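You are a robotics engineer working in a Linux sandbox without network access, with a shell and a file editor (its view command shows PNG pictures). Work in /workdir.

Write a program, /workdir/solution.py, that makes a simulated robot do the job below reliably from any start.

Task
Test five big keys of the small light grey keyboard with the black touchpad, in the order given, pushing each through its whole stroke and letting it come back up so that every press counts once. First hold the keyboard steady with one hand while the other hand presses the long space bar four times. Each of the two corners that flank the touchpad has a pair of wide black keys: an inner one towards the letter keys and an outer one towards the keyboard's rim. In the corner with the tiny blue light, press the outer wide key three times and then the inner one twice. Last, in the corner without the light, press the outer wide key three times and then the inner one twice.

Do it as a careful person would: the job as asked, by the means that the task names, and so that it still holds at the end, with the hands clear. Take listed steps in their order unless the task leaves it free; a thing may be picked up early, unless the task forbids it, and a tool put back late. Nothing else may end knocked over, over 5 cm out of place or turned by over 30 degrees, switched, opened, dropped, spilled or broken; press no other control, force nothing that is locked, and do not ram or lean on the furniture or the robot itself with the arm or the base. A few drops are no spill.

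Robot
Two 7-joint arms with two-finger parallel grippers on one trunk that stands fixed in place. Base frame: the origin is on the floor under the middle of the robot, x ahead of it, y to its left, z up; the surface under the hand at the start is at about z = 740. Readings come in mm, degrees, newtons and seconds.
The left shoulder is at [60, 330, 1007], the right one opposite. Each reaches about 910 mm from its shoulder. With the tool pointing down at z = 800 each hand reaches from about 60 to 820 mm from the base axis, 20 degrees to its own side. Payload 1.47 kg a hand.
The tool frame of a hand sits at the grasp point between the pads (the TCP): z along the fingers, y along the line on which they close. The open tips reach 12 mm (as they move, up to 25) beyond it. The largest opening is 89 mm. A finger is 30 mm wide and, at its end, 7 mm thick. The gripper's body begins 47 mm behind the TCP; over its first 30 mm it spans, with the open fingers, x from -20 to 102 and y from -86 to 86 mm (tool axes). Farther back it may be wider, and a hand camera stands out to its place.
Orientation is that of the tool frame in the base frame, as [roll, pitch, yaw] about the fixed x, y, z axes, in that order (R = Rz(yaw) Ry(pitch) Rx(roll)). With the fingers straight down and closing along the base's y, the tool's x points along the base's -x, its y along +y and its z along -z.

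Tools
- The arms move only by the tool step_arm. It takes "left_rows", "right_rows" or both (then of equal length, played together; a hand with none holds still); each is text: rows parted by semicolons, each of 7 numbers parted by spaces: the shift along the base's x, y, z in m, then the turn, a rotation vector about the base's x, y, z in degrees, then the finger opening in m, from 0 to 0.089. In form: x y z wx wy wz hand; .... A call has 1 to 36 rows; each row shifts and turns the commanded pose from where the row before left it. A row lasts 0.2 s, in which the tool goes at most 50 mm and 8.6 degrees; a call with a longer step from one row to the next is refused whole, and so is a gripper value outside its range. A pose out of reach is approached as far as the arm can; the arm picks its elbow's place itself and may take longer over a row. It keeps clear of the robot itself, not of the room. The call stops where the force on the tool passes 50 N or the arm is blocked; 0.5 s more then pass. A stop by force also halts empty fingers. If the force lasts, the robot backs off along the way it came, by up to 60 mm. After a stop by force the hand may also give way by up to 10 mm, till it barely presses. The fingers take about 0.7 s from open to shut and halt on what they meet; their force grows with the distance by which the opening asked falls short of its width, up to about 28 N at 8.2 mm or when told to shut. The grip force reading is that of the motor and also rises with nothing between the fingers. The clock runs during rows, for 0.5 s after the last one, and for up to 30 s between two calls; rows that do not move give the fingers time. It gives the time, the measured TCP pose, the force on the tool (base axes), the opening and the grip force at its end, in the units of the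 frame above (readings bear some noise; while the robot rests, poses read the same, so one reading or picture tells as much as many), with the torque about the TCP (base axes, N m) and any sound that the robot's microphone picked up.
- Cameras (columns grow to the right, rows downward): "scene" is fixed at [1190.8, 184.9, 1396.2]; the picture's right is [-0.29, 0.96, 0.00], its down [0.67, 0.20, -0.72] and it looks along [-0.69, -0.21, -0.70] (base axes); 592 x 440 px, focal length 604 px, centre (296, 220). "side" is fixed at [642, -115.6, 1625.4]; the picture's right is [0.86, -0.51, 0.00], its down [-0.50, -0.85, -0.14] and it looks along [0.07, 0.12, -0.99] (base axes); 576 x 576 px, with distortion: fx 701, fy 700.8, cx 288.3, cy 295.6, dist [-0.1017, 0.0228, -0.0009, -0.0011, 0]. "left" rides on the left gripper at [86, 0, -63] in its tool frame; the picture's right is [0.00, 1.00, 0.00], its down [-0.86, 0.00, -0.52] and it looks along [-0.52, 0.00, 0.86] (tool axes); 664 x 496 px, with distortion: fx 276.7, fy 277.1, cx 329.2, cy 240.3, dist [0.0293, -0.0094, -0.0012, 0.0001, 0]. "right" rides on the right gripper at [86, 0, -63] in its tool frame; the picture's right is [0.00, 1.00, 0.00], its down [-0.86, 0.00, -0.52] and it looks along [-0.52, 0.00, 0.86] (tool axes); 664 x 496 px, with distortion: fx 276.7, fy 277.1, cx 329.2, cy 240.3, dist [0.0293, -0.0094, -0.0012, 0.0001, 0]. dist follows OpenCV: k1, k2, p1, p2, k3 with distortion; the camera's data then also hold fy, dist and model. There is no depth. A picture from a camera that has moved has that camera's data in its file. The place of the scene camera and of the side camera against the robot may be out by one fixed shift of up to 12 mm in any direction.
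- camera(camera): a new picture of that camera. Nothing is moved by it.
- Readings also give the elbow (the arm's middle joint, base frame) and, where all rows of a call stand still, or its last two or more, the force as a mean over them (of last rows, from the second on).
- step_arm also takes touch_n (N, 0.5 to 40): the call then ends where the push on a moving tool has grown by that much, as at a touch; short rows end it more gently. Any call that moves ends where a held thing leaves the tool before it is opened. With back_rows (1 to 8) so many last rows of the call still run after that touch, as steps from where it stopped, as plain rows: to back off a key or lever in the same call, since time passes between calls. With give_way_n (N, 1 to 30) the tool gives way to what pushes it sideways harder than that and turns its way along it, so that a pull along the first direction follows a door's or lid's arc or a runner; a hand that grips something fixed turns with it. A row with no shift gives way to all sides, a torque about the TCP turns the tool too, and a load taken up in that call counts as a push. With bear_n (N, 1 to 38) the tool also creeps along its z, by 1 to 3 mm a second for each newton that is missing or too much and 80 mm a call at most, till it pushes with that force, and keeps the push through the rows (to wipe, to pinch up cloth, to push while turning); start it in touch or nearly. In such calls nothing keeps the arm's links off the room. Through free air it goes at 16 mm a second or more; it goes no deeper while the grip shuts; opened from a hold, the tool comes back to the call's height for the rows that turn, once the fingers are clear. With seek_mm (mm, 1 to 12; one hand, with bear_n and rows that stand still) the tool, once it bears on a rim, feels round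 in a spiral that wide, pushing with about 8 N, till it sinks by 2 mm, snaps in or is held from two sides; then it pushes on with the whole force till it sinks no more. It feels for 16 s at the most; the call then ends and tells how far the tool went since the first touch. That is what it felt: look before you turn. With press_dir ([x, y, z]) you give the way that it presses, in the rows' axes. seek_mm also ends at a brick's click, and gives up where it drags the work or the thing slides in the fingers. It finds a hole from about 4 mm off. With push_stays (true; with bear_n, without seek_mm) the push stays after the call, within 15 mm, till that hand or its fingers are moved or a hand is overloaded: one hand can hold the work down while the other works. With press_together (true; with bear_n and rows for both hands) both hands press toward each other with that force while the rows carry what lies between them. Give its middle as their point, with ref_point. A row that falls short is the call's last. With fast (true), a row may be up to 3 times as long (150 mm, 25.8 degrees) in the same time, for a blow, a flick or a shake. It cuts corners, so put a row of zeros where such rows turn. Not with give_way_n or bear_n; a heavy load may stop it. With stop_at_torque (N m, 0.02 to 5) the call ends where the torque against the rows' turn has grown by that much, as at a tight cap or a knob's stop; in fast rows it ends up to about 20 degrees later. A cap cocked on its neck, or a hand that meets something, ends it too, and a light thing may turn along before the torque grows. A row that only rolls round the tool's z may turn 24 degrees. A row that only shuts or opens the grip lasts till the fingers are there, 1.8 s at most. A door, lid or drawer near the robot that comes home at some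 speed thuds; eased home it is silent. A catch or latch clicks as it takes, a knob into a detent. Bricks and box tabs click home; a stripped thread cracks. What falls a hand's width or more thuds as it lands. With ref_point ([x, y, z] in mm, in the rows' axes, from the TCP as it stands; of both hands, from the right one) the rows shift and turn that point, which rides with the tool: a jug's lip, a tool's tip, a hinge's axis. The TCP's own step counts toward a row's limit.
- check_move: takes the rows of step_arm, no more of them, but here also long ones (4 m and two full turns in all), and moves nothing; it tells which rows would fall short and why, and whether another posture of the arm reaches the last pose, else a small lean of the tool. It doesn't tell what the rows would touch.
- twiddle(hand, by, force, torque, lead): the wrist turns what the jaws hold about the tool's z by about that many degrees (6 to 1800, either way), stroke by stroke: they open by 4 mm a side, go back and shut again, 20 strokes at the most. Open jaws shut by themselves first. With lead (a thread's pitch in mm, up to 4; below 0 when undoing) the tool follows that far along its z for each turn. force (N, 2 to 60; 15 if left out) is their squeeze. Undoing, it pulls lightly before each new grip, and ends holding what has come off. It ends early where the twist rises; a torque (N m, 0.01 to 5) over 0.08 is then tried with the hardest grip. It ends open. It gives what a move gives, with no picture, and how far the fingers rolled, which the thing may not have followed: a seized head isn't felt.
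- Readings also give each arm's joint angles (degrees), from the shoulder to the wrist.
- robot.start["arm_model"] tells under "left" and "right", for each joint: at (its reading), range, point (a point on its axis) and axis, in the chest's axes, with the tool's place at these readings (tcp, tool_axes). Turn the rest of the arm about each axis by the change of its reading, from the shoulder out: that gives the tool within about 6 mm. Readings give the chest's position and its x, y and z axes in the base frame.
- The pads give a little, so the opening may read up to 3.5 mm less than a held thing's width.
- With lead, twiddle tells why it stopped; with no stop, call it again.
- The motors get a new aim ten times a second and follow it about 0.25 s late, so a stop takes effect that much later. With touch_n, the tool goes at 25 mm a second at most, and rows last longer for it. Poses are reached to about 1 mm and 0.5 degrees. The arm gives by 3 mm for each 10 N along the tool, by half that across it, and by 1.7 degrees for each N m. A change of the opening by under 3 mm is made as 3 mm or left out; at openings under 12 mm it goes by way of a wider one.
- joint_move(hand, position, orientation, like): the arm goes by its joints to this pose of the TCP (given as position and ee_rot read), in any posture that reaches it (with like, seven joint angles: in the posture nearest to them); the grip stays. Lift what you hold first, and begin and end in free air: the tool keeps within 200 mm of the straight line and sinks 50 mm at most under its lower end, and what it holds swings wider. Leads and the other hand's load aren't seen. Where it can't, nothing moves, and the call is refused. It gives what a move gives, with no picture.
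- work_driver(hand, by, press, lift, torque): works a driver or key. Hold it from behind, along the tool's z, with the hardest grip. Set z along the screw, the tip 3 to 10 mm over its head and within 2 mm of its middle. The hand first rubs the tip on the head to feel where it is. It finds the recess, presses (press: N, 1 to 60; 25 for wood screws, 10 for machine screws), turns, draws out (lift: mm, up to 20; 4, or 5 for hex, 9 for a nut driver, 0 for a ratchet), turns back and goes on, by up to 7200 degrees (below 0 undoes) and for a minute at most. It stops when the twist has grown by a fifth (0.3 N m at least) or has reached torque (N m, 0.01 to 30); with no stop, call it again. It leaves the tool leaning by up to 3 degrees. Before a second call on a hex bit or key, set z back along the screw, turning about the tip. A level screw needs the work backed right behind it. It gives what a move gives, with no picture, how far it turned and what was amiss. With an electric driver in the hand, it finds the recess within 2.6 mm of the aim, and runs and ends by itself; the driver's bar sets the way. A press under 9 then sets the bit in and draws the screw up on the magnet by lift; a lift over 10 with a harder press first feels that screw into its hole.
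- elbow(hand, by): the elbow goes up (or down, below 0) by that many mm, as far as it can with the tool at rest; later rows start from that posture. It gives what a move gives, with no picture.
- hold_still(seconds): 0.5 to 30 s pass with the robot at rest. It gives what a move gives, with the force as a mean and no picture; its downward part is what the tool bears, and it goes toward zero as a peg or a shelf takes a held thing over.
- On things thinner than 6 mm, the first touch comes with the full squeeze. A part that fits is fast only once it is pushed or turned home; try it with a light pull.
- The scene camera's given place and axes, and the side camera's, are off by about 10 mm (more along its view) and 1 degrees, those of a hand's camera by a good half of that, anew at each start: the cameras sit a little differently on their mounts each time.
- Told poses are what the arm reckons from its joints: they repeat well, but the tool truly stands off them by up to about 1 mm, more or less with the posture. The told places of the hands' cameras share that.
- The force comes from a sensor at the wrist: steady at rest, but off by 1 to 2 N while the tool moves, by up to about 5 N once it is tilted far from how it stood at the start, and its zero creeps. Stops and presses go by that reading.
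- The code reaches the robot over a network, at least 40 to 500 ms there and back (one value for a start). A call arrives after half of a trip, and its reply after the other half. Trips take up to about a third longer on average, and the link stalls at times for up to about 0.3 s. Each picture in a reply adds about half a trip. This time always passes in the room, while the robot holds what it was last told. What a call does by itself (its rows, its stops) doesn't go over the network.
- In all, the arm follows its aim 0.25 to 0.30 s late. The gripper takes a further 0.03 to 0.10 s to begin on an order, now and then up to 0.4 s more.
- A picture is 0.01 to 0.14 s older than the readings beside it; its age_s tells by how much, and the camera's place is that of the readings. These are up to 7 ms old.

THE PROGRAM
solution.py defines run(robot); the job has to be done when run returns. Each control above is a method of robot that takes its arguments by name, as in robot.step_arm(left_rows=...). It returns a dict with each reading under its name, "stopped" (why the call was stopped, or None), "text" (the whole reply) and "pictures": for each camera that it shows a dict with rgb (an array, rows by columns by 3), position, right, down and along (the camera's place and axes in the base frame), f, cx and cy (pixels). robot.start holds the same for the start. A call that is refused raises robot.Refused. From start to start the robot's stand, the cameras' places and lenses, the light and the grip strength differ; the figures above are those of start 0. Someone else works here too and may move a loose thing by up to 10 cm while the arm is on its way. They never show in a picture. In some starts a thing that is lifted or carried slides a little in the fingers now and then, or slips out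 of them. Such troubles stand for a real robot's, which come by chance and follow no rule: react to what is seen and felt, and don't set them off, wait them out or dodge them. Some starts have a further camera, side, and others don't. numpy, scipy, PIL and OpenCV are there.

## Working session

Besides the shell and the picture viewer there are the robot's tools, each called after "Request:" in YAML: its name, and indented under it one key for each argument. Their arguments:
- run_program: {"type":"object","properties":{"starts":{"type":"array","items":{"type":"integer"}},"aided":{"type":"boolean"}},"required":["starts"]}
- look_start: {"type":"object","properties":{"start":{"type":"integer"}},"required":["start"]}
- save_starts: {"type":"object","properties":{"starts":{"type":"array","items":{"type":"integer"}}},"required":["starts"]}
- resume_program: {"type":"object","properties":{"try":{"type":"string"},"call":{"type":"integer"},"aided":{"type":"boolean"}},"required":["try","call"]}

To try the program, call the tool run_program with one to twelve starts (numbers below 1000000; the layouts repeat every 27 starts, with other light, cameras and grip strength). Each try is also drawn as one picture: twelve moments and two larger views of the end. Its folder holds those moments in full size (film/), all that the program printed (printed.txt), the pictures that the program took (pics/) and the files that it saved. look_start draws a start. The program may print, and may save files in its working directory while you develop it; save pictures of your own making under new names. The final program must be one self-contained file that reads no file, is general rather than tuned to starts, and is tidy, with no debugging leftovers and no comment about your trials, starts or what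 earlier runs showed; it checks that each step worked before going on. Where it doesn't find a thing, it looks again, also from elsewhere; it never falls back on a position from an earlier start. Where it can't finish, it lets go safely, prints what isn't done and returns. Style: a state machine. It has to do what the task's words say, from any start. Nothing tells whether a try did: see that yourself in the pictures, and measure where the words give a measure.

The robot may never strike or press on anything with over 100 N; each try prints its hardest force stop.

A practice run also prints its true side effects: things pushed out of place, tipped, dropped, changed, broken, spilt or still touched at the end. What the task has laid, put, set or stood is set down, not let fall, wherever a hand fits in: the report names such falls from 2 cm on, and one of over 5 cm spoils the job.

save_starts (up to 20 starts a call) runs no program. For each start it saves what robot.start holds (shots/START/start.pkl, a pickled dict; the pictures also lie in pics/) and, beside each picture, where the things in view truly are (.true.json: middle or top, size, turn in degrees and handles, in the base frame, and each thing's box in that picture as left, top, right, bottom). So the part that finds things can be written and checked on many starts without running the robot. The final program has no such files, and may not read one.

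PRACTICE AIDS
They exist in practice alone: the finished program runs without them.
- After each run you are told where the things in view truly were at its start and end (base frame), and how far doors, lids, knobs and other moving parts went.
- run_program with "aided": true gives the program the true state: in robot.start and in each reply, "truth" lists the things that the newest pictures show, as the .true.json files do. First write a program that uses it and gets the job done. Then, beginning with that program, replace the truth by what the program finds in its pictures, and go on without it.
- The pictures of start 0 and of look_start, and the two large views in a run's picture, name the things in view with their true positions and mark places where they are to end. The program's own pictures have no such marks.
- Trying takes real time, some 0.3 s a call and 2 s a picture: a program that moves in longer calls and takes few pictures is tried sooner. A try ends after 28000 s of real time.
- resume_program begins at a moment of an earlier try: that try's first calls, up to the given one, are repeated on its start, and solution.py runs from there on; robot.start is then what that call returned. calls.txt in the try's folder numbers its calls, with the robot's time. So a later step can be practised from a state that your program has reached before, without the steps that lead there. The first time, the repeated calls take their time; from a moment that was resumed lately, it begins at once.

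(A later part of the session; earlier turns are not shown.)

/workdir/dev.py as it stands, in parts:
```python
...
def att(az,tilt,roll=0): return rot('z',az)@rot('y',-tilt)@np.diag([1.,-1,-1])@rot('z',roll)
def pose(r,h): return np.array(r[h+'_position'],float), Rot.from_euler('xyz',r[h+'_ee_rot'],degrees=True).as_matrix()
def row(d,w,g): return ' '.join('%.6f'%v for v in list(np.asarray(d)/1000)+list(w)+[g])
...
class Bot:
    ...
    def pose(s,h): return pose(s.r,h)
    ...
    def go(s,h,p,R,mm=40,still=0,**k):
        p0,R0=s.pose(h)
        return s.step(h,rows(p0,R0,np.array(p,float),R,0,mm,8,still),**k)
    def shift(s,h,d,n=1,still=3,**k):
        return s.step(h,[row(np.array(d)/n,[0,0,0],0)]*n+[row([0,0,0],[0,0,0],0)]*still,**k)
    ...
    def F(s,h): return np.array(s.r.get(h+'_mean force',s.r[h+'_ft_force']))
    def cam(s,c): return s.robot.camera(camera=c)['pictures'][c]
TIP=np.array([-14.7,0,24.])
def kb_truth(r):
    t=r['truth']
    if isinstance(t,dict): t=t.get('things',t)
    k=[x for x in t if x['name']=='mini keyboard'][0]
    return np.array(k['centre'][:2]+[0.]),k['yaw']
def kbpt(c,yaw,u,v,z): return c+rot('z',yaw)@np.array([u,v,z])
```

Request:
run_program:
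  starts: [0,1,2]
  aided: true

```text
start 0: the program ran to its end; ended at 449 s after 301 calls; force stops 0; side effects: none; picture: runs/009_start0/film.png
truly, at the start (base frame, mm): mini keyboard middle [804.0, -47.0, 746.0], turned -124.0 degrees; space key middle [772.0, -26.0, 754.0], slid to -0.0 (shut 0.0, open 1.0); play key middle [859.0, -24.0, 754.0], slid to -0.0 (shut 0.0, open 1.0); stop key middle [845.0, -18.0, 754.0], slid to -0.0 (shut 0.0, open 1.0); copy key middle [803.0, -107.0, 754.0], slid to -0.0 (shut 0.0, open 1.0); mute key middle [792.0, -96.0, 754.0], slid to -0.0 (shut 0.0, open 1.0); memory stick middle [615.0, -382.0, 775.0], turned -90.0 degrees; usb hub middle [615.0, -410.0, 749.0], turned -90.0 degrees; reversing camera lead middle [733.0, -127.0, 744.0]; up arrow key middle [746.0, -82.0, 754.0], slid to -0.0 (shut 0.0, open 1.0); slash key middle [754.0, -88.0, 754.0], slid to -0.0 (shut 0.0, open 1.0); touch screen middle [791.0, -333.0, 765.0], turned -94.0 degrees; close bracket key middle [762.0, -93.0, 754.0], slid to -0.0 (shut 0.0, open 1.0); enter key middle [745.0, -66.0, 754.0], slid to -0.0 (shut 0.0, open 1.0); forward arrow key middle [752.0, -73.0, 754.0], slid to -0.0 (shut 0.0, open 1.0); equals key middle [770.0, -98.0, 754.0], slid to -0.0 (shut 0.0, open 1.0)
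truly, at the end (base frame, mm): mini keyboard middle [807.0, -48.0, 746.0], turned -125.0 degrees; space key middle [775.0, -26.0, 754.0], slid to -0.0 (shut 0.0, open 1.0); play key middle [862.0, -25.0, 754.0], slid to -0.0 (shut 0.0, open 1.0); stop key middle [848.0, -19.0, 754.0], slid to -0.0 (shut 0.0, open 1.0); copy key middle [805.0, -107.0, 754.0], slid to -0.0 (shut 0.0, open 1.0); mute key middle [794.0, -96.0, 754.0], slid to -0.0 (shut 0.0, open 1.0); letter m key middle [780.0, -36.0, 754.0], slid to -0.0 (shut 0.0, open 1.0); letter j key middle [788.0, -41.0, 754.0], slid to -0.0 (shut 0.0, open 1.0); letter n key middle [787.0, -27.0, 754.0], slid to -0.0 (shut 0.0, open 1.0); comma key middle [774.0, -45.0, 754.0], slid to -0.0 (shut 0.0, open 1.0); letter h key middle [795.0, -32.0, 754.0], slid to -0.0 (shut 0.0, open 1.0); letter k key middle [782.0, -51.0, 754.0], slid to -0.0 (shut 0.0, open 1.0); letter u key middle [796.0, -47.0, 754.0], slid to -0.0 (shut 0.0, open 1.0); letter y key middle [803.0, -38.0, 754.0], slid to -0.0 (shut 0.0, open 1.0); letter b key middle [793.0, -18.0, 754.0], slid to -0.0 (shut 0.0, open 1.0); letter i key middle [790.0, -56.0, 754.0], slid to -0.0 (shut 0.0, open 1.0)
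truly, parts that move: space key slides from 0 (shut) to 1 (open) mm: -0 at the start, -0 to -0 on the way, -0 at the end; play key slides from 0 (shut) to 1 (open) mm: -0 at the start, -0 to 1 on the way, -0 at the end; stop key slides from 0 (shut) to 1 (open) mm: -0 at the start, -0 to -0 on the way, -0 at the end; copy key slides from 0 (shut) to 1 (open) mm: -0 at the start, -0 to 1 on the way, -0 at the end; mute key slides from 0 (shut) to 1 (open) mm: -0 at the start, -0 to -0 on the way, -0 at the end; up arrow key slides from 0 (shut) to 1 (open) mm: -0 at the start, -0 to -0 on the way, -0 at the end; slash key slides from 0 (shut) to 1 (open) mm: -0 at the start, -0 to -0 on the way, -0 at the end; close bracket key slides from 0 (shut) to 1 (open) mm: -0 at the start, -0 to -0 on the way, -0 at the end
play
   16 2 10 10 10 10 10 10 10 20 F 6.3..8.1 lat 0.5..3.5 z 753.6..754.0 (array([804., -47.,   0.]), -124.0)
   11 2 10 20 10 20 20 10 20 10 F 6.3..8.5 lat -0.7..3.4 z 753.7..754.0 (array([804., -47.,   0.]), -124.0)
   8 2 10 10 20 10 10 20 20 10 F 5.5..7.4 lat -0.7..2.2 z 753.8..754.1 (array([804., -47.,   0.]), -124.0)
   6 3 10 10 10 10 10 10 10 10 F 5.6..7.6 lat -1.3..3.4 z 753.7..754.0 (array([804., -47.,   0.]), -124.0)
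   4 1 10 10 10 10 10 10 20 10 F 5.8..7.9 lat -1.1..3.3 z 753.8..754.2 (array([805., -47.,   0.]), -124.0)
   1 2 10 10 10 10 10 10 10 10 F 5.7..7.6 lat -1.0..3.4 z 753.8..754.0 (array([806., -48.,   0.]), -125.0)
copy
   16 2 20 10 10 10 10 10 10 10 F 6.5..8.9 lat -2.1..3.3 z 753.7..754.0 (array([806., -48.,   0.]), -125.0)
   11 2 10 10 10 10 10 10 10 10 F 6.2..8.1 lat -1.1..1.9 z 753.8..754.2 (array([806., -48.,   0.]), -125.0)
   8 2 10 10 10 10 10 10 10 10 F 6.2..7.9 lat -3.2..2.4 z 753.8..754.1 (array([806., -48.,   0.]), -125.0)
   6 3 10 10 20 10 10 10 10 10 F 5.9..7.8 lat -0.6..2.2 z 753.8..753.9 (array([806., -48.,   0.]), -125.0)
   4 1 10 10 10 10 10 10 10 10 F 5.8..7.7 lat -1.3..2.4 z 753.7..754.0 (array([806., -48.,   0.]), -125.0)
   1 2 10 10 10 10 10 10 10 10 F 4.9..7.9 lat -2.0..3.9 z 753.7..754.1 (array([807., -48.,   0.]), -125.0)
letter 1

start 1: the program ran to its end; ended at 453 s after 301 calls; force stops 0; side effects: none; picture: runs/009_start1/film.png
truly, at the start (base frame, mm): mini keyboard middle [704.0, -47.0, 746.0], turned -124.0 degrees; space key middle [672.0, -26.0, 754.0], slid to -0.0 (shut 0.0, open 1.0); play key middle [759.0, -24.0, 754.0], slid to -0.0 (shut 0.0, open 1.0); stop key middle [745.0, -18.0, 754.0], slid to -0.0 (shut 0.0, open 1.0); copy key middle [703.0, -107.0, 754.0], slid to -0.0 (shut 0.0, open 1.0); mute key middle [692.0, -96.0, 754.0], slid to -0.0 (shut 0.0, open 1.0); memory stick middle [515.0, -382.0, 775.0], turned -90.0 degrees; usb hub middle [515.0, -410.0, 749.0], turned -90.0 degrees; touch screen middle [691.0, -333.0, 765.0], turned -94.0 degrees; reversing camera lead middle [633.0, -127.0, 744.0]; hub cable middle [666.0, -514.0, 747.0]; close bracket key middle [662.0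, -93.0, 754.0], slid to -0.0 (shut 0.0, open 1.0); equals key middle [670.0, -98.0, 754.0], slid to -0.0 (shut 0.0, open 1.0); slash key middle [654.0, -88.0, 754.0], slid to -0.0 (shut 0.0, open 1.0); up arrow key middle [646.0, -82.0, 754.0], slid to -0.0 (shut 0.0, open 1.0); screen cable middle [712.0, -484.0, 747.0]
truly, at the end (base frame, mm): mini keyboard middle [706.0, -49.0, 746.0], turned -124.0 degrees; space key middle [674.0, -27.0, 754.0], slid to -0.0 (shut 0.0, open 1.0); play key middle [761.0, -25.0, 754.0], slid to -0.0 (shut 0.0, open 1.0); stop key middle [747.0, -19.0, 754.0], slid to -0.0 (shut 0.0, open 1.0); copy key middle [705.0, -108.0, 754.0], slid to -0.0 (shut 0.0, open 1.0); mute key middle [694.0, -97.0, 754.0], slid to -0.0 (shut 0.0, open 1.0); letter m key middle [679.0, -37.0, 754.0], slid to -0.0 (shut 0.0, open 1.0); letter j key middle [687.0, -43.0, 754.0], slid to -0.0 (shut 0.0, open 1.0); letter n key middle [686.0, -28.0, 754.0], slid to -0.0 (shut 0.0, open 1.0); comma key middle [673.0, -47.0, 754.0], slid to -0.0 (shut 0.0, open 1.0); letter h key middle [694.0, -33.0, 754.0], slid to -0.0 (shut 0.0, open 1.0); letter k key middle [681.0, -52.0, 754.0], slid to -0.0 (shut 0.0, open 1.0); letter u key middle [695.0, -48.0, 754.0], slid to -0.0 (shut 0.0, open 1.0); letter y key middle [702.0, -39.0, 754.0], slid to -0.0 (shut 0.0, open 1.0); letter i key middle [689.0, -57.0, 754.0], slid to -0.0 (shut 0.0, open 1.0); letter b key middle [692.0, -19.0, 754.0], slid to -0.0 (shut 0.0, open 1.0)
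truly, parts that move: space key slides from 0 (shut) to 1 (open) mm: -0 at the start, -0 to -0 on the way, -0 at the end; play key slides from 0 (shut) to 1 (open) mm: -0 at the start, -0 to 1 on the way, -0 at the end; stop key slides from 0 (shut) to 1 (open) mm: -0 at the start, -0 to -0 on the way, -0 at the end; copy key slides from 0 (shut) to 1 (open) mm: -0 at the start, -0 to 1 on the way, -0 at the end; mute key slides from 0 (shut) to 1 (open) mm: -0 at the start, -0 to -0 on the way, -0 at the end; close bracket key slides from 0 (shut) to 1 (open) mm: -0 at the start, -0 to -0 on the way, -0 at the end; equals key slides from 0 (shut) to 1 (open) mm: -0 at the start, -0 to -0 on the way, -0 at the end; slash key slides from 0 (shut) to 1 (open) mm: -0 at the start, -0 to -0 on the way, -0 at the end
play
   16 2 10 10 20 10 10 10 10 10 F 6.8..9.1 lat -1.1..-0.0 z 753.5..754.0 (array([704., -47.,   0.]), -124.0)
   11 2 10 10 10 10 10 10 10 10 F 6.6..8.8 lat -0.8..2.3 z 753.5..753.8 (array([704., -47.,   0.]), -124.0)
   8 2 10 10 10 10 10 10 10 10 F 6.2..8.3 lat -0.0..0.9 z 753.4..753.9 (array([704., -47.,   0.]), -124.0)
   6 3 10 10 10 10 10 10 10 10 F 6.9..8.3 lat -0.7..1.5 z 753.5..753.8 (array([704., -47.,   0.]), -124.0)
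   4 1 10 10 10 10 10 10 20 10 F 6.1..8.0 lat -0.3..1.6 z 753.5..753.9 (array([704., -47.,   0.]), -124.0)
   1 2 10 10 10 10 10 10 10 10 F 6.1..8.2 lat -0.3..2.5 z 753.6..753.9 (array([705., -48.,   0.]), -125.0)
copy
   16 2 10 10 10 10 10 10 10 10 F 7.3..8.7 lat -1.0..1.4 z 753.5..753.8 (array([705., -48.,   0.]), -125.0)
   11 2 10 10 10 20 10 10 10 10 F 7.0..8.7 lat -0.1..1.4 z 753.7..753.7 (array([705., -48.,   0.]), -125.0)
   8 2 10 10 10 10 10 10 10 10 F 7.1..9.6 lat -0.4..1.0 z 753.5..753.8 (array([705., -48.,   0.]), -125.0)
   6 3 10 10 10 10 10 10 10 20 F 8.0..8.7 lat 0.2..1.4 z 753.5..753.8 (array([705., -48.,   0.]), -124.0)
   4 1 10 20 10 10 20 10 20 10 F 6.1..8.5 lat 0.1..2.0 z 753.5..753.9 (array([705., -48.,   0.]), -124.0)
   1 2 10 10 10 10 10 10 10 10 F 7.1..8.8 lat -0.9..2.4 z 753.4..753.8 (array([706., -49.,   0.]), -124.0)
letter 1

start 2: the program ran to its end; ended at 449 s after 301 calls; force stops 0; side effects: none; picture: runs/009_start2/film.png
truly, at the start (base frame, mm): mini keyboard middle [754.0, 3.0, 746.0], turned -124.0 degrees; space key middle [722.0, 24.0, 754.0], slid to -0.0 (shut 0.0, open 1.0); play key middle [809.0, 26.0, 754.0], slid to -0.0 (shut 0.0, open 1.0); stop key middle [795.0, 32.0, 754.0], slid to -0.0 (shut 0.0, open 1.0); copy key middle [753.0, -57.0, 754.0], slid to -0.0 (shut 0.0, open 1.0); mute key middle [742.0, -46.0, 754.0], slid to -0.0 (shut 0.0, open 1.0); memory stick middle [565.0, -332.0, 775.0], turned -90.0 degrees; usb hub middle [565.0, -360.0, 749.0], turned -90.0 degrees; reversing camera lead middle [683.0, -77.0, 744.0]; touch screen middle [741.0, -283.0, 765.0], turned -94.0 degrees; up arrow key middle [696.0, -32.0, 754.0], slid to -0.0 (shut 0.0, open 1.0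); slash key middle [704.0, -38.0, 754.0], slid to -0.0 (shut 0.0, open 1.0); enter key middle [695.0, -16.0, 754.0], slid to -0.0 (shut 0.0, open 1.0); close bracket key middle [712.0, -43.0, 754.0], slid to -0.0 (shut 0.0, open 1.0); forward arrow key middle [702.0, -23.0, 754.0], slid to -0.0 (shut 0.0, open 1.0); equals key middle [720.0, -48.0, 754.0], slid to -0.0 (shut 0.0, open 1.0)
truly, at the end (base frame, mm): mini keyboard middle [757.0, 2.0, 746.0], turned -124.0 degrees; space key middle [725.0, 23.0, 754.0], slid to -0.0 (shut 0.0, open 1.0); play key middle [812.0, 25.0, 754.0], slid to -0.0 (shut 0.0, open 1.0); stop key middle [798.0, 31.0, 754.0], slid to -0.0 (shut 0.0, open 1.0); copy key middle [757.0, -58.0, 754.0], slid to -0.0 (shut 0.0, open 1.0); mute key middle [746.0, -47.0, 754.0], slid to -0.0 (shut 0.0, open 1.0); letter m key middle [730.0, 13.0, 754.0], slid to -0.0 (shut 0.0, open 1.0); letter j key middle [738.0, 7.0, 754.0], slid to -0.0 (shut 0.0, open 1.0); letter n key middle [737.0, 22.0, 754.0], slid to -0.0 (shut 0.0, open 1.0); comma key middle [724.0, 3.0, 754.0], slid to -0.0 (shut 0.0, open 1.0); letter h key middle [745.0, 17.0, 754.0], slid to -0.0 (shut 0.0, open 1.0); letter k key middle [732.0, -2.0, 754.0], slid to -0.0 (shut 0.0, open 1.0); letter u key middle [746.0, 2.0, 754.0], slid to -0.0 (shut 0.0, open 1.0); letter b key middle [743.0, 31.0, 754.0], slid to -0.0 (shut 0.0, open 1.0); letter y key middle [753.0, 11.0, 754.0], slid to -0.0 (shut 0.0, open 1.0); letter i key middle [740.0, -7.0, 754.0], slid to -0.0 (shut 0.0, open 1.0)
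truly, parts that move: space key slides from 0 (shut) to 1 (open) mm: -0 at the start, -0 to -0 on the way, -0 at the end; play key slides from 0 (shut) to 1 (open) mm: -0 at the start, -0 to 1 on the way, -0 at the end; stop key slides from 0 (shut) to 1 (open) mm: -0 at the start, -0 to -0 on the way, -0 at the end; copy key slides from 0 (shut) to 1 (open) mm: -0 at the start, -0 to 1 on the way, -0 at the end; mute key slides from 0 (shut) to 1 (open) mm: -0 at the start, -0 to -0 on the way, -0 at the end; up arrow key slides from 0 (shut) to 1 (open) mm: -0 at the start, -0 to -0 on the way, -0 at the end; slash key slides from 0 (shut) to 1 (open) mm: -0 at the start, -0 to -0 on the way, -0 at the end; enter key slides from 0 (shut) to 1 (open) mm: -0 at the start, -0 to -0 on the way, -0 at the end
play
   16 2 10 10 10 10 10 20 10 10 F 6.7..8.2 lat -2.3..2.0 z 753.8..754.2 (array([754.,   3.,   0.]), -124.0)
   11 2 10 10 10 10 10 10 10 10 F 7.4..8.8 lat -1.2..1.4 z 753.9..754.2 (array([754.,   3.,   0.]), -124.0)
   8 2 10 10 10 10 10 10 10 10 F 6.6..8.4 lat -1.2..1.4 z 753.8..754.0 (array([754.,   3.,   0.]), -124.0)
   6 3 10 10 10 10 10 20 10 10 F 6.3..9.1 lat -0.8..2.7 z 753.8..754.0 (array([754.,   3.,   0.]), -124.0)
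   4 1 10 10 10 10 10 20 10 10 F 7.2..8.3 lat -0.2..1.5 z 753.9..754.2 (array([754.,   3.,   0.]), -124.0)
   1 2 10 10 10 10 10 10 10 10 F 6.3..8.6 lat -0.7..2.3 z 753.8..754.1 (array([755.,   2.,   0.]), -124.0)
copy
   16 2 10 10 10 10 10 10 10 10 F 7.7..9.7 lat 0.9..2.5 z 753.8..754.1 (array([756.,   2.,   0.]), -124.0)
   11 2 10 20 10 10 10 10 10 10 F 6.6..9.3 lat -1.4..2.3 z 753.6..754.1 (array([756.,   2.,   0.]), -124.0)
   8 2 10 10 10 10 10 10 10 10 F 7.1..8.6 lat -2.0..3.1 z 753.9..754.2 (array([756.,   2.,   0.]), -124.0)
   6 3 10 10 10 20 10 10 10 10 F 7.1..7.9 lat -1.0..1.1 z 753.7..754.1 (array([756.,   2.,   0.]), -124.0)
   4 1 10 10 10 10 10 10 10 10 F 6.8..8.3 lat -0.2..2.7 z 753.8..754.1 (array([756.,   2.,   0.]), -124.0)
   1 2 10 10 10 10 10 10 10 10 F 5.8..8.2 lat -1.4..2.1 z 753.8..754.3 (array([757.,   2.,   0.]), -124.0)
letter 1
```

```bash
cd /workdir; cat > solution.py <<'E'
import sys; sys.path.insert(0,'/workdir')
from dev import *
def run(robot):
    b=Bot(robot); h='left'
    def step(rr,**k):
        b.r=robot.step_arm(left_rows=';'.join(rr),**k); return str(b.r.get('heard')).count('click')
    b.r=robot.step_arm(left_rows=';'.join([row([0,0,0],[0,0,180/22],0)]*22),right_rows=';'.join([row([0,0,0],[0,0,-180/22],0)]*22))
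    def tipgo(h,P,R,**k): return b.go(h,P-R@TIP,R,**k)
    def tip(h): p,R=b.pose(h); return p+R@TIP
    c,yaw=kb_truth(robot.start)
    Rr=att(yaw+170,50)
    tipgo('right',np.array([560,-260,900.]),att(20,45))
    R=att(yaw+90,50)
    tipgo(h,kbpt(c,yaw,0,-50,850),R); b.cam('left')
    tipgo('right',kbpt(c,yaw,65,12.5,800),Rr)
    tipgo('right',kbpt(c,yaw,65,12.5,762),Rr,mm=15)
    b.shift('right',[0,0,-14],n=20,still=0,touch_n=3)
    b.shift('right',[0,0,0],still=6,bear_n=8,press_dir=[0,0,-1],push_stays=True)
    Z=[0,0,0]; st=row(Z,Z,0)
    for hold in (1,0):
      if not hold:
        b.shift('right',[0,0,40],n=4,still=0); tipgo('right',np.array([560,-260,900.]),att(20,45))
      for name,u,v in [('space',0,-38.3),('play',-50,32.7)]:
        c,yaw=kb_truth(b.r); tipgo(h,kbpt(c,yaw,u,v,775),R,mm=20)
        P=kbpt(c,yaw,u,v,755); inw=np.array([60,330,755])-P; inw/=np.linalg.norm(inw)
        d=inw*0.2+[0,0,-1]
        for n1,rep,calls in [(7,3,10),(1,5,8)]:
            out=[]
            for i in range(calls):
                c,yaw=kb_truth(b.r); P=kbpt(c,yaw,u,v,755)
                tipgo(h,P-4*d,R,mm=10); L=tip(h)[2]-746
                out.append(step(([row(d*L/n1,Z,0)]*n1+[st]*2+[row(-d*L,Z,0)]+[st]*2)*rep))
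            print('hold',hold,name,n1,'of',rep,out,kb_truth(b.r),b.F('right'))
        b.shift(h,[0,0,15],n=2,still=0)
    b.shift(h,[0,0,60],n=2,still=0)
E
```

```text
(no output)
```

Request:
run_program:
  starts: [0,1,2]
  aided: true

```text
start 0: the program ran to its end; ended at 639 s after 163 calls; force stops 2, the hardest at 50 N; side effects: none; picture: runs/010_start0/film.png
truly, at the start (base frame, mm): mini keyboard middle [804.0, -47.0, 746.0], turned -124.0 degrees; space key middle [772.0, -26.0, 754.0], slid to -0.0 (shut 0.0, open 1.0); play key middle [859.0, -24.0, 754.0], slid to -0.0 (shut 0.0, open 1.0); stop key middle [845.0, -18.0, 754.0], slid to -0.0 (shut 0.0, open 1.0); copy key middle [803.0, -107.0, 754.0], slid to -0.0 (shut 0.0, open 1.0); mute key middle [792.0, -96.0, 754.0], slid to -0.0 (shut 0.0, open 1.0); memory stick middle [615.0, -382.0, 775.0], turned -90.0 degrees; usb hub middle [615.0, -410.0, 749.0], turned -90.0 degrees; reversing camera lead middle [733.0, -127.0, 744.0]; up arrow key middle [746.0, -82.0, 754.0], slid to -0.0 (shut 0.0, open 1.0); slash key middle [754.0, -88.0, 754.0], slid to -0.0 (shut 0.0, open 1.0); touch screen middle [791.0, -333.0, 765.0], turned -94.0 degrees; close bracket key middle [762.0, -93.0, 754.0], slid to -0.0 (shut 0.0, open 1.0); enter key middle [745.0, -66.0, 754.0], slid to -0.0 (shut 0.0, open 1.0); forward arrow key middle [752.0, -73.0, 754.0], slid to -0.0 (shut 0.0, open 1.0); equals key middle [770.0, -98.0, 754.0], slid to -0.0 (shut 0.0, open 1.0)
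truly, at the end (base frame, mm): mini keyboard middle [841.0, -53.0, 746.0], turned -123.0 degrees; space key middle [808.0, -33.0, 754.0], slid to -0.0 (shut 0.0, open 1.0); play key middle [895.0, -29.0, 754.0], slid to -0.0 (shut 0.0, open 1.0); stop key middle [881.0, -23.0, 754.0], slid to -0.0 (shut 0.0, open 1.0); copy key middle [841.0, -113.0, 754.0], slid to -0.0 (shut 0.0, open 1.0); mute key middle [830.0, -102.0, 754.0], slid to -0.0 (shut 0.0, open 1.0); three key middle [862.0, -21.0, 754.0], slid to -0.0 (shut 0.0, open 1.0); letter e key middle [854.0, -15.0, 754.0], slid to -0.0 (shut 0.0, open 1.0); two key middle [868.0, -11.0, 754.0], slid to -0.0 (shut 0.0, open 1.0); four key middle [856.0, -30.0, 754.0], slid to -0.0 (shut 0.0, open 1.0); letter w key middle [860.0, -6.0, 754.0], slid to -0.0 (shut 0.0, open 1.0); letter r key middle [848.0, -25.0, 754.0], slid to -0.0 (shut 0.0, open 1.0); function three key middle [869.0, -36.0, 754.0], slid to -0.0 (shut 0.0, open 1.0); letter d key middle [846.0, -10.0, 754.0], slid to -0.0 (shut 0.0, open 1.0); letter s key middle [852.0, -1.0, 754.0], slid to -0.0 (shut 0.0, open 1.0); one key middle [874.0, -2.0, 754.0], slid to -0.0 (shut 0.0, open 1.0)
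truly, parts that move: space key slides from 0 (shut) to 1 (open) mm: -0 at the start, -0 to 0.4 on the way, -0 at the end; play key slides from 0 (shut) to 1 (open) mm: -0 at the start, -0 to -0 on the way, -0 at the end; stop key slides from 0 (shut) to 1 (open) mm: -0 at the start, -0 to -0 on the way, -0 at the end; copy key slides from 0 (shut) to 1 (open) mm: -0 at the start, -0 to -0 on the way, -0 at the end; mute key slides from 0 (shut) to 1 (open) mm: -0 at the start, -0 to -0 on the way, -0 at the end; up arrow key slides from 0 (shut) to 1 (open) mm: -0 at the start, -0 to -0 on the way, -0 at the end; slash key slides from 0 (shut) to 1 (open) mm: -0 at the start, -0 to -0 on the way, -0 at the end; close bracket key slides from 0 (shut) to 1 (open) mm: -0 at the start, -0 to -0 on the way, -0 at the end
 1: the arm is stretched; short by 9.0 mm and 0.0 degrees)', 'stops so far: 2, the hardest at 50 N']
  ! ['left hand out of reach, approached as far as the arm can: row 1 (row 1: the arm is stretched; short by 7.0 mm and 0.0 degrees)', 'stops so far: 2, the hardest at 50 N']
  ! ['left hand out of reach, approached as far as the arm can: row 1 (row 1: the arm is stretched; short by 7.0 mm and 0.0 degrees)', 'stops so far: 2, the hardest at 50 N']
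  ! ['left hand out of reach, approached as far as the arm can: row 1 (row 1: the arm is stretched; short by 8.0 mm and 0.0 degrees)', 'stops so far: 2, the hardest at 50 N']
  ! ['left hand out of reach, approached as far as the arm can: row 1 (row 1: the arm is stretched; short by 8.0 mm and 0.0 degrees)', 'stops so far: 2, the hardest at 50 N']
hold 0 play 7 of 3 [4, 3, 4, 4, 4, 4, 4, 4, 4, 0] (array([835., -52.,   0.]), -125.0) [ 0.82 -0.54 -0.74]
  ! ['left hand out of reach, approached as far as the arm can: row 1 (row 1: the arm is stretched; short by 7.0 mm and 0.0 degrees)', 'stops so far: 2, the hardest at 50 N']
  ! ['left hand out of reach, approached as far as the arm can: row 1 (row 1: the arm is stretched; short by 9.0 mm and 0.0 degrees)', 'stops so far: 2, the hardest at 50 N']
  ! ['left hand out of reach, approached as far as the arm can: row 1 (row 1: the arm is stretched; short by 10.0 mm and 0.0 degrees)', 'stops so far: 2, the hardest at 50 N']
  ! ['left hand out of reach, approached as far as the arm can: row 1 (row 1: the arm is stretched; short by 10.0 mm and 0.0 degrees)', 'stops so far: 2, the hardest at 50 N']
  ! ['left hand out of reach, approached as far as the arm can: row 1 (row 1: the arm is stretched; short by 10.0 mm and 0.0 degrees)', 'stops so far: 2, the hardest at 50 N']
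  ! ['left hand out of reach, approached as far as the arm can: row 1 (row 1: the arm is stretched; short by 9.0 mm and 0.0 degrees)', 'stops so far: 2, the hardest at 50 N']
  ! ['left hand out of reach, approached as far as the arm can: row 1 (row 1: the arm is stretched; short by 9.0 mm and 0.0 degrees)', 'stops so far: 2, the hardest at 50 N']
  ! ['left hand out of reach, approached as far as the arm can: row 1 (row 1: the arm is stretched; short by 9.0 mm and 0.0 degrees)', 'stops so far: 2, the hardest at 50 N']
hold 0 play 1 of 5 [0, 0, 2, 1, 0, 0, 1, 0] (array([841., -53.,   0.]), -123.0) [ 1.03 -0.59 -0.52]
  ! ['stops so far: 2, the hardest at 50 N']
  ! ['stops so far: 2, the hardest at 50 N']

start 1: the program ran to its end; ended at 644 s after 163 calls; force stops 0; side effects: none; picture: runs/010_start1/film.png
truly, at the start (base frame, mm): mini keyboard middle [704.0, -47.0, 746.0], turned -124.0 degrees; space key middle [672.0, -26.0, 754.0], slid to -0.0 (shut 0.0, open 1.0); play key middle [759.0, -24.0, 754.0], slid to -0.0 (shut 0.0, open 1.0); stop key middle [745.0, -18.0, 754.0], slid to -0.0 (shut 0.0, open 1.0); copy key middle [703.0, -107.0, 754.0], slid to -0.0 (shut 0.0, open 1.0); mute key middle [692.0, -96.0, 754.0], slid to -0.0 (shut 0.0, open 1.0); memory stick middle [515.0, -382.0, 775.0], turned -90.0 degrees; usb hub middle [515.0, -410.0, 749.0], turned -90.0 degrees; touch screen middle [691.0, -333.0, 765.0], turned -94.0 degrees; reversing camera lead middle [633.0, -127.0, 744.0]; hub cable middle [666.0, -514.0, 747.0]; close bracket key middle [662.0, -93.0, 754.0], slid to -0.0 (shut 0.0, open 1.0); equals key middle [670.0, -98.0, 754.0], slid to -0.0 (shut 0.0, open 1.0); slash key middle [654.0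, -88.0, 754.0], slid to -0.0 (shut 0.0, open 1.0); up arrow key middle [646.0, -82.0, 754.0], slid to -0.0 (shut 0.0, open 1.0); screen cable middle [712.0, -484.0, 747.0]
truly, at the end (base frame, mm): mini keyboard middle [733.0, -62.0, 746.0], turned -132.0 degrees; space key middle [704.0, -36.0, 754.0], slid to -0.0 (shut 0.0, open 1.0); play key middle [790.0, -46.0, 754.0], slid to -0.0 (shut 0.0, open 1.0); stop key middle [777.0, -38.0, 754.0], slid to -0.0 (shut 0.0, open 1.0); copy key middle [724.0, -121.0, 754.0], slid to -0.0 (shut 0.0, open 1.0); mute key middle [715.0, -109.0, 754.0], slid to -0.0 (shut 0.0, open 1.0); function two key middle [772.0, -56.0, 754.0], slid to -0.0 (shut 0.0, open 1.0); function three key middle [764.0, -49.0, 754.0], slid to -0.0 (shut 0.0, open 1.0); function one key middle [781.0, -64.0, 754.0], slid to -0.0 (shut 0.0, open 1.0); two key middle [766.0, -24.0, 754.0], slid to -0.0 (shut 0.0, open 1.0); three key middle [759.0, -33.0, 754.0], slid to -0.0 (shut 0.0, open 1.0); one key middle [774.0, -16.0, 754.0], slid to -0.0 (shut 0.0, open 1.0); four key middle [752.0, -41.0, 754.0], slid to -0.0 (shut 0.0, open 1.0); letter w key middle [759.0, -18.0, 754.0], slid to -0.0 (shut 0.0, open 1.0); letter e key middle [752.0, -26.0, 754.0], slid to -0.0 (shut 0.0, open 1.0); letter q key middle [767.0, -10.0, 754.0], slid to -0.0 (shut 0.0, open 1.0)
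truly, parts that move: space key slides from 0 (shut) to 1 (open) mm: -0 at the start, -0 to -0 on the way, -0 at the end; play key slides from 0 (shut) to 1 (open) mm: -0 at the start, -0 to -0 on the way, -0 at the end; stop key slides from 0 (shut) to 1 (open) mm: -0 at the start, -0 to -0 on the way, -0 at the end; copy key slides from 0 (shut) to 1 (open) mm: -0 at the start, -0 to -0 on the way, -0 at the end; mute key slides from 0 (shut) to 1 (open) mm: -0 at the start, -0 to -0 on the way, -0 at the end; close bracket key slides from 0 (shut) to 1 (open) mm: -0 at the start, -0 to -0 on the way, -0 at the end; equals key slides from 0 (shut) to 1 (open) mm: -0 at the start, -0 to -0 on the way, -0 at the end; slash key slides from 0 (shut) to 1 (open) mm: -0 at the start, -0 to -0 on the way, -0 at the end
  ! ["stopped in row 17 (right hand): the force on the tool changed by as much as was asked; the commanded pose now lies on the row's line, as far along as the tool got"]
hold 1 space 7 of 3 [3, 3, 3, 3, 3, 3, 3, 3, 3, 3] (array([704., -47.,   0.]), -124.0) [-2.02 -1.58  7.82]
hold 1 space 1 of 5 [4, 4, 4, 4, 4, 4, 4, 4] (array([708., -50.,   0.]), -126.0) [-0.12 -2.01  8.05]
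hold 1 play 7 of 3 [3, 3, 3, 3, 3, 3, 3, 3, 3, 3] (array([708., -50.,   0.]), -126.0) [-0.23 -1.88  8.05]
hold 1 play 1 of 5 [4, 4, 4, 4, 4, 4, 4, 4] (array([711., -51.,   0.]), -128.0) [ 0.09 -1.76  7.87]
hold 0 space 7 of 3 [3, 3, 3, 3, 4, 3, 3, 3, 3, 3] (array([712., -52.,   0.]), -128.0) [-0.12  0.01  0.98]
hold 0 space 1 of 5 [4, 4, 4, 4, 4, 4, 4, 4] (array([724., -59.,   0.]), -128.0) [-0.4   0.09  1.1 ]
hold 0 play 7 of 3 [3, 3, 3, 3, 3, 3, 3, 3, 3, 3] (array([724., -59.,   0.]), -129.0) [-0.42  0.21  1.13]
hold 0 play 1 of 5 [4, 4, 4, 4, 4, 4, 4, 4] (array([733., -62.,   0.]), -132.0) [-0.01  0.14  0.95]

start 2: the program ran to its end; ended at 636 s after 163 calls; force stops 1, the hardest at 50 N; side effects: keyboard was pushed out of place; picture: runs/010_start2/film.png
truly, at the start (base frame, mm): mini keyboard middle [754.0, 3.0, 746.0], turned -124.0 degrees; space key middle [722.0, 24.0, 754.0], slid to -0.0 (shut 0.0, open 1.0); play key middle [809.0, 26.0, 754.0], slid to -0.0 (shut 0.0, open 1.0); stop key middle [795.0, 32.0, 754.0], slid to -0.0 (shut 0.0, open 1.0); copy key middle [753.0, -57.0, 754.0], slid to -0.0 (shut 0.0, open 1.0); mute key middle [742.0, -46.0, 754.0], slid to -0.0 (shut 0.0, open 1.0); memory stick middle [565.0, -332.0, 775.0], turned -90.0 degrees; usb hub middle [565.0, -360.0, 749.0], turned -90.0 degrees; reversing camera lead middle [683.0, -77.0, 744.0]; touch screen middle [741.0, -283.0, 765.0], turned -94.0 degrees; up arrow key middle [696.0, -32.0, 754.0], slid to -0.0 (shut 0.0, open 1.0); slash key middle [704.0, -38.0, 754.0], slid to -0.0 (shut 0.0, open 1.0); enter key middle [695.0, -16.0, 754.0], slid to -0.0 (shut 0.0, open 1.0); close bracket key middle [712.0, -43.0, 754.0], slid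 to -0.0 (shut 0.0, open 1.0); forward arrow key middle [702.0, -23.0, 754.0], slid to -0.0 (shut 0.0, open 1.0); equals key middle [720.0, -48.0, 754.0], slid to -0.0 (shut 0.0, open 1.0)
truly, at the end (base frame, mm): mini keyboard middle [811.0, -13.0, 746.0], turned -136.0 degrees; space key middle [784.0, 14.0, 754.0], slid to -0.0 (shut 0.0, open 1.0); play key middle [869.0, -2.0, 754.0], slid to -0.0 (shut 0.0, open 1.0); stop key middle [857.0, 7.0, 754.0], slid to -0.0 (shut 0.0, open 1.0); copy key middle [798.0, -72.0, 754.0], slid to -0.0 (shut 0.0, open 1.0); mute key middle [790.0, -59.0, 754.0], slid to -0.0 (shut 0.0, open 1.0); function two key middle [851.0, -11.0, 754.0], slid to -0.0 (shut 0.0, open 1.0); function three key middle [843.0, -2.0, 754.0], slid to -0.0 (shut 0.0, open 1.0); function one key middle [859.0, -19.0, 754.0], slid to -0.0 (shut 0.0, open 1.0); two key middle [847.0, 21.0, 754.0], slid to -0.0 (shut 0.0, open 1.0); three key middle [839.0, 14.0, 754.0], slid to -0.0 (shut 0.0, open 1.0); one key middle [855.0, 29.0, 754.0], slid to -0.0 (shut 0.0, open 1.0); four key middle [831.0, 6.0, 754.0], slid to -0.0 (shut 0.0, open 1.0); letter w key middle [841.0, 28.0, 754.0], slid to -0.0 (shut 0.0, open 1.0); letter e key middle [833.0, 20.0, 754.0], slid to -0.0 (shut 0.0, open 1.0); letter q key middle [849.0, 36.0, 754.0], slid to -0.0 (shut 0.0, open 1.0)
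truly, parts that move: space key slides from 0 (shut) to 1 (open) mm: -0 at the start, -0 to 0.4 on the way, -0 at the end; play key slides from 0 (shut) to 1 (open) mm: -0 at the start, -0 to -0 on the way, -0 at the end; stop key slides from 0 (shut) to 1 (open) mm: -0 at the start, -0 to -0 on the way, -0 at the end; copy key slides from 0 (shut) to 1 (open) mm: -0 at the start, -0 to -0 on the way, -0 at the end; mute key slides from 0 (shut) to 1 (open) mm: -0 at the start, -0 to -0 on the way, -0 at the end; up arrow key slides from 0 (shut) to 1 (open) mm: -0 at the start, -0 to -0 on the way, -0 at the end; slash key slides from 0 (shut) to 1 (open) mm: -0 at the start, -0 to -0 on the way, -0 at the end; enter key slides from 0 (shut) to 1 (open) mm: -0 at the start, -0 to -0 on the way, -0 at the end
0 N']
hold 1 play 1 of 5 [4, 4, 4, 4, 4, 4, 4, 4] (array([790.,  -6.,   0.]), -134.0) [ 0.11 -0.45  0.37]
  ! ['stops so far: 1, the hardest at 50 N']
  ! ['stops so far: 1, the hardest at 50 N']
  ! ['stops so far: 1, the hardest at 50 N']
  ! ['stops so far: 1, the hardest at 50 N']
  ! ['stops so far: 1, the hardest at 50 N']
  ! ['stops so far: 1, the hardest at 50 N']
  ! ['stops so far: 1, the hardest at 50 N']
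  ! ['stops so far: 1, the hardest at 50 N']
  ! ['stops so far: 1, the hardest at 50 N']
  ! ['stops so far: 1, the hardest at 50 N']
  ! ['stops so far: 1, the hardest at 50 N']
  ! ['stops so far: 1, the hardest at 50 N']
  ! ['stops so far: 1, the hardest at 50 N']
  ! ['stops so far: 1, the hardest at 50 N']
hold 0 space 7 of 3 [3, 3, 3, 3, 3, 3, 3, 4, 3, 3] (array([791.,  -6.,   0.]), -134.0) [ 0.21 -0.6   0.09]
  ! ['stops so far: 1, the hardest at 50 N']
  ! ['stops so far: 1, the hardest at 50 N']
  ! ['stops so far: 1, the hardest at 50 N']
  ! ['stops so far: 1, the hardest at 50 N']
  ! ['stops so far: 1, the hardest at 50 N']
  ! ['stops so far: 1, the hardest at 50 N']
  ! ['stops so far: 1, the hardest at 50 N']
  ! ['stops so far: 1, the hardest at 50 N']
hold 0 space 1 of 5 [4, 4, 4, 4, 4, 4, 4, 4] (array([802., -12.,   0.]), -134.0) [-0.01 -0.56  0.44]
  ! ['stops so far: 1, the hardest at 50 N']
  ! ['stops so far: 1, the hardest at 50 N']
  ! ['stops so far: 1, the hardest at 50 N']
  ! ['stops so far: 1, the hardest at 50 N']
  ! ['stops so far: 1, the hardest at 50 N']
  ! ['stops so far: 1, the hardest at 50 N']
  ! ['stops so far: 1, the hardest at 50 N']
  ! ['stops so far: 1, the hardest at 50 N']
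  ! ['stops so far: 1, the hardest at 50 N']
  ! ['stops so far: 1, the hardest at 50 N']
  ! ['stops so far: 1, the hardest at 50 N']
  ! ['stops so far: 1, the hardest at 50 N']
hold 0 play 7 of 3 [3, 4, 3, 3, 4, 3, 3, 3, 3, 3] (array([802., -12.,   0.]), -134.0) [-0.18 -0.48  0.18]
  ! ['stops so far: 1, the hardest at 50 N']
  ! ['stops so far: 1, the hardest at 50 N']
  ! ['stops so far: 1, the hardest at 50 N']
  ! ['stops so far: 1, the hardest at 50 N']
  ! ['stops so far: 1, the hardest at 50 N']
  ! ['stops so far: 1, the hardest at 50 N']
  ! ['stops so far: 1, the hardest at 50 N']
  ! ['stops so far: 1, the hardest at 50 N']
hold 0 play 1 of 5 [4, 4, 4, 4, 4, 4, 4, 4] (array([811., -13.,   0.]), -136.0) [-0.34 -0.45  0.37]
  ! ['stops so far: 1, the hardest at 50 N']
  ! ['stops so far: 1, the hardest at 50 N']
```

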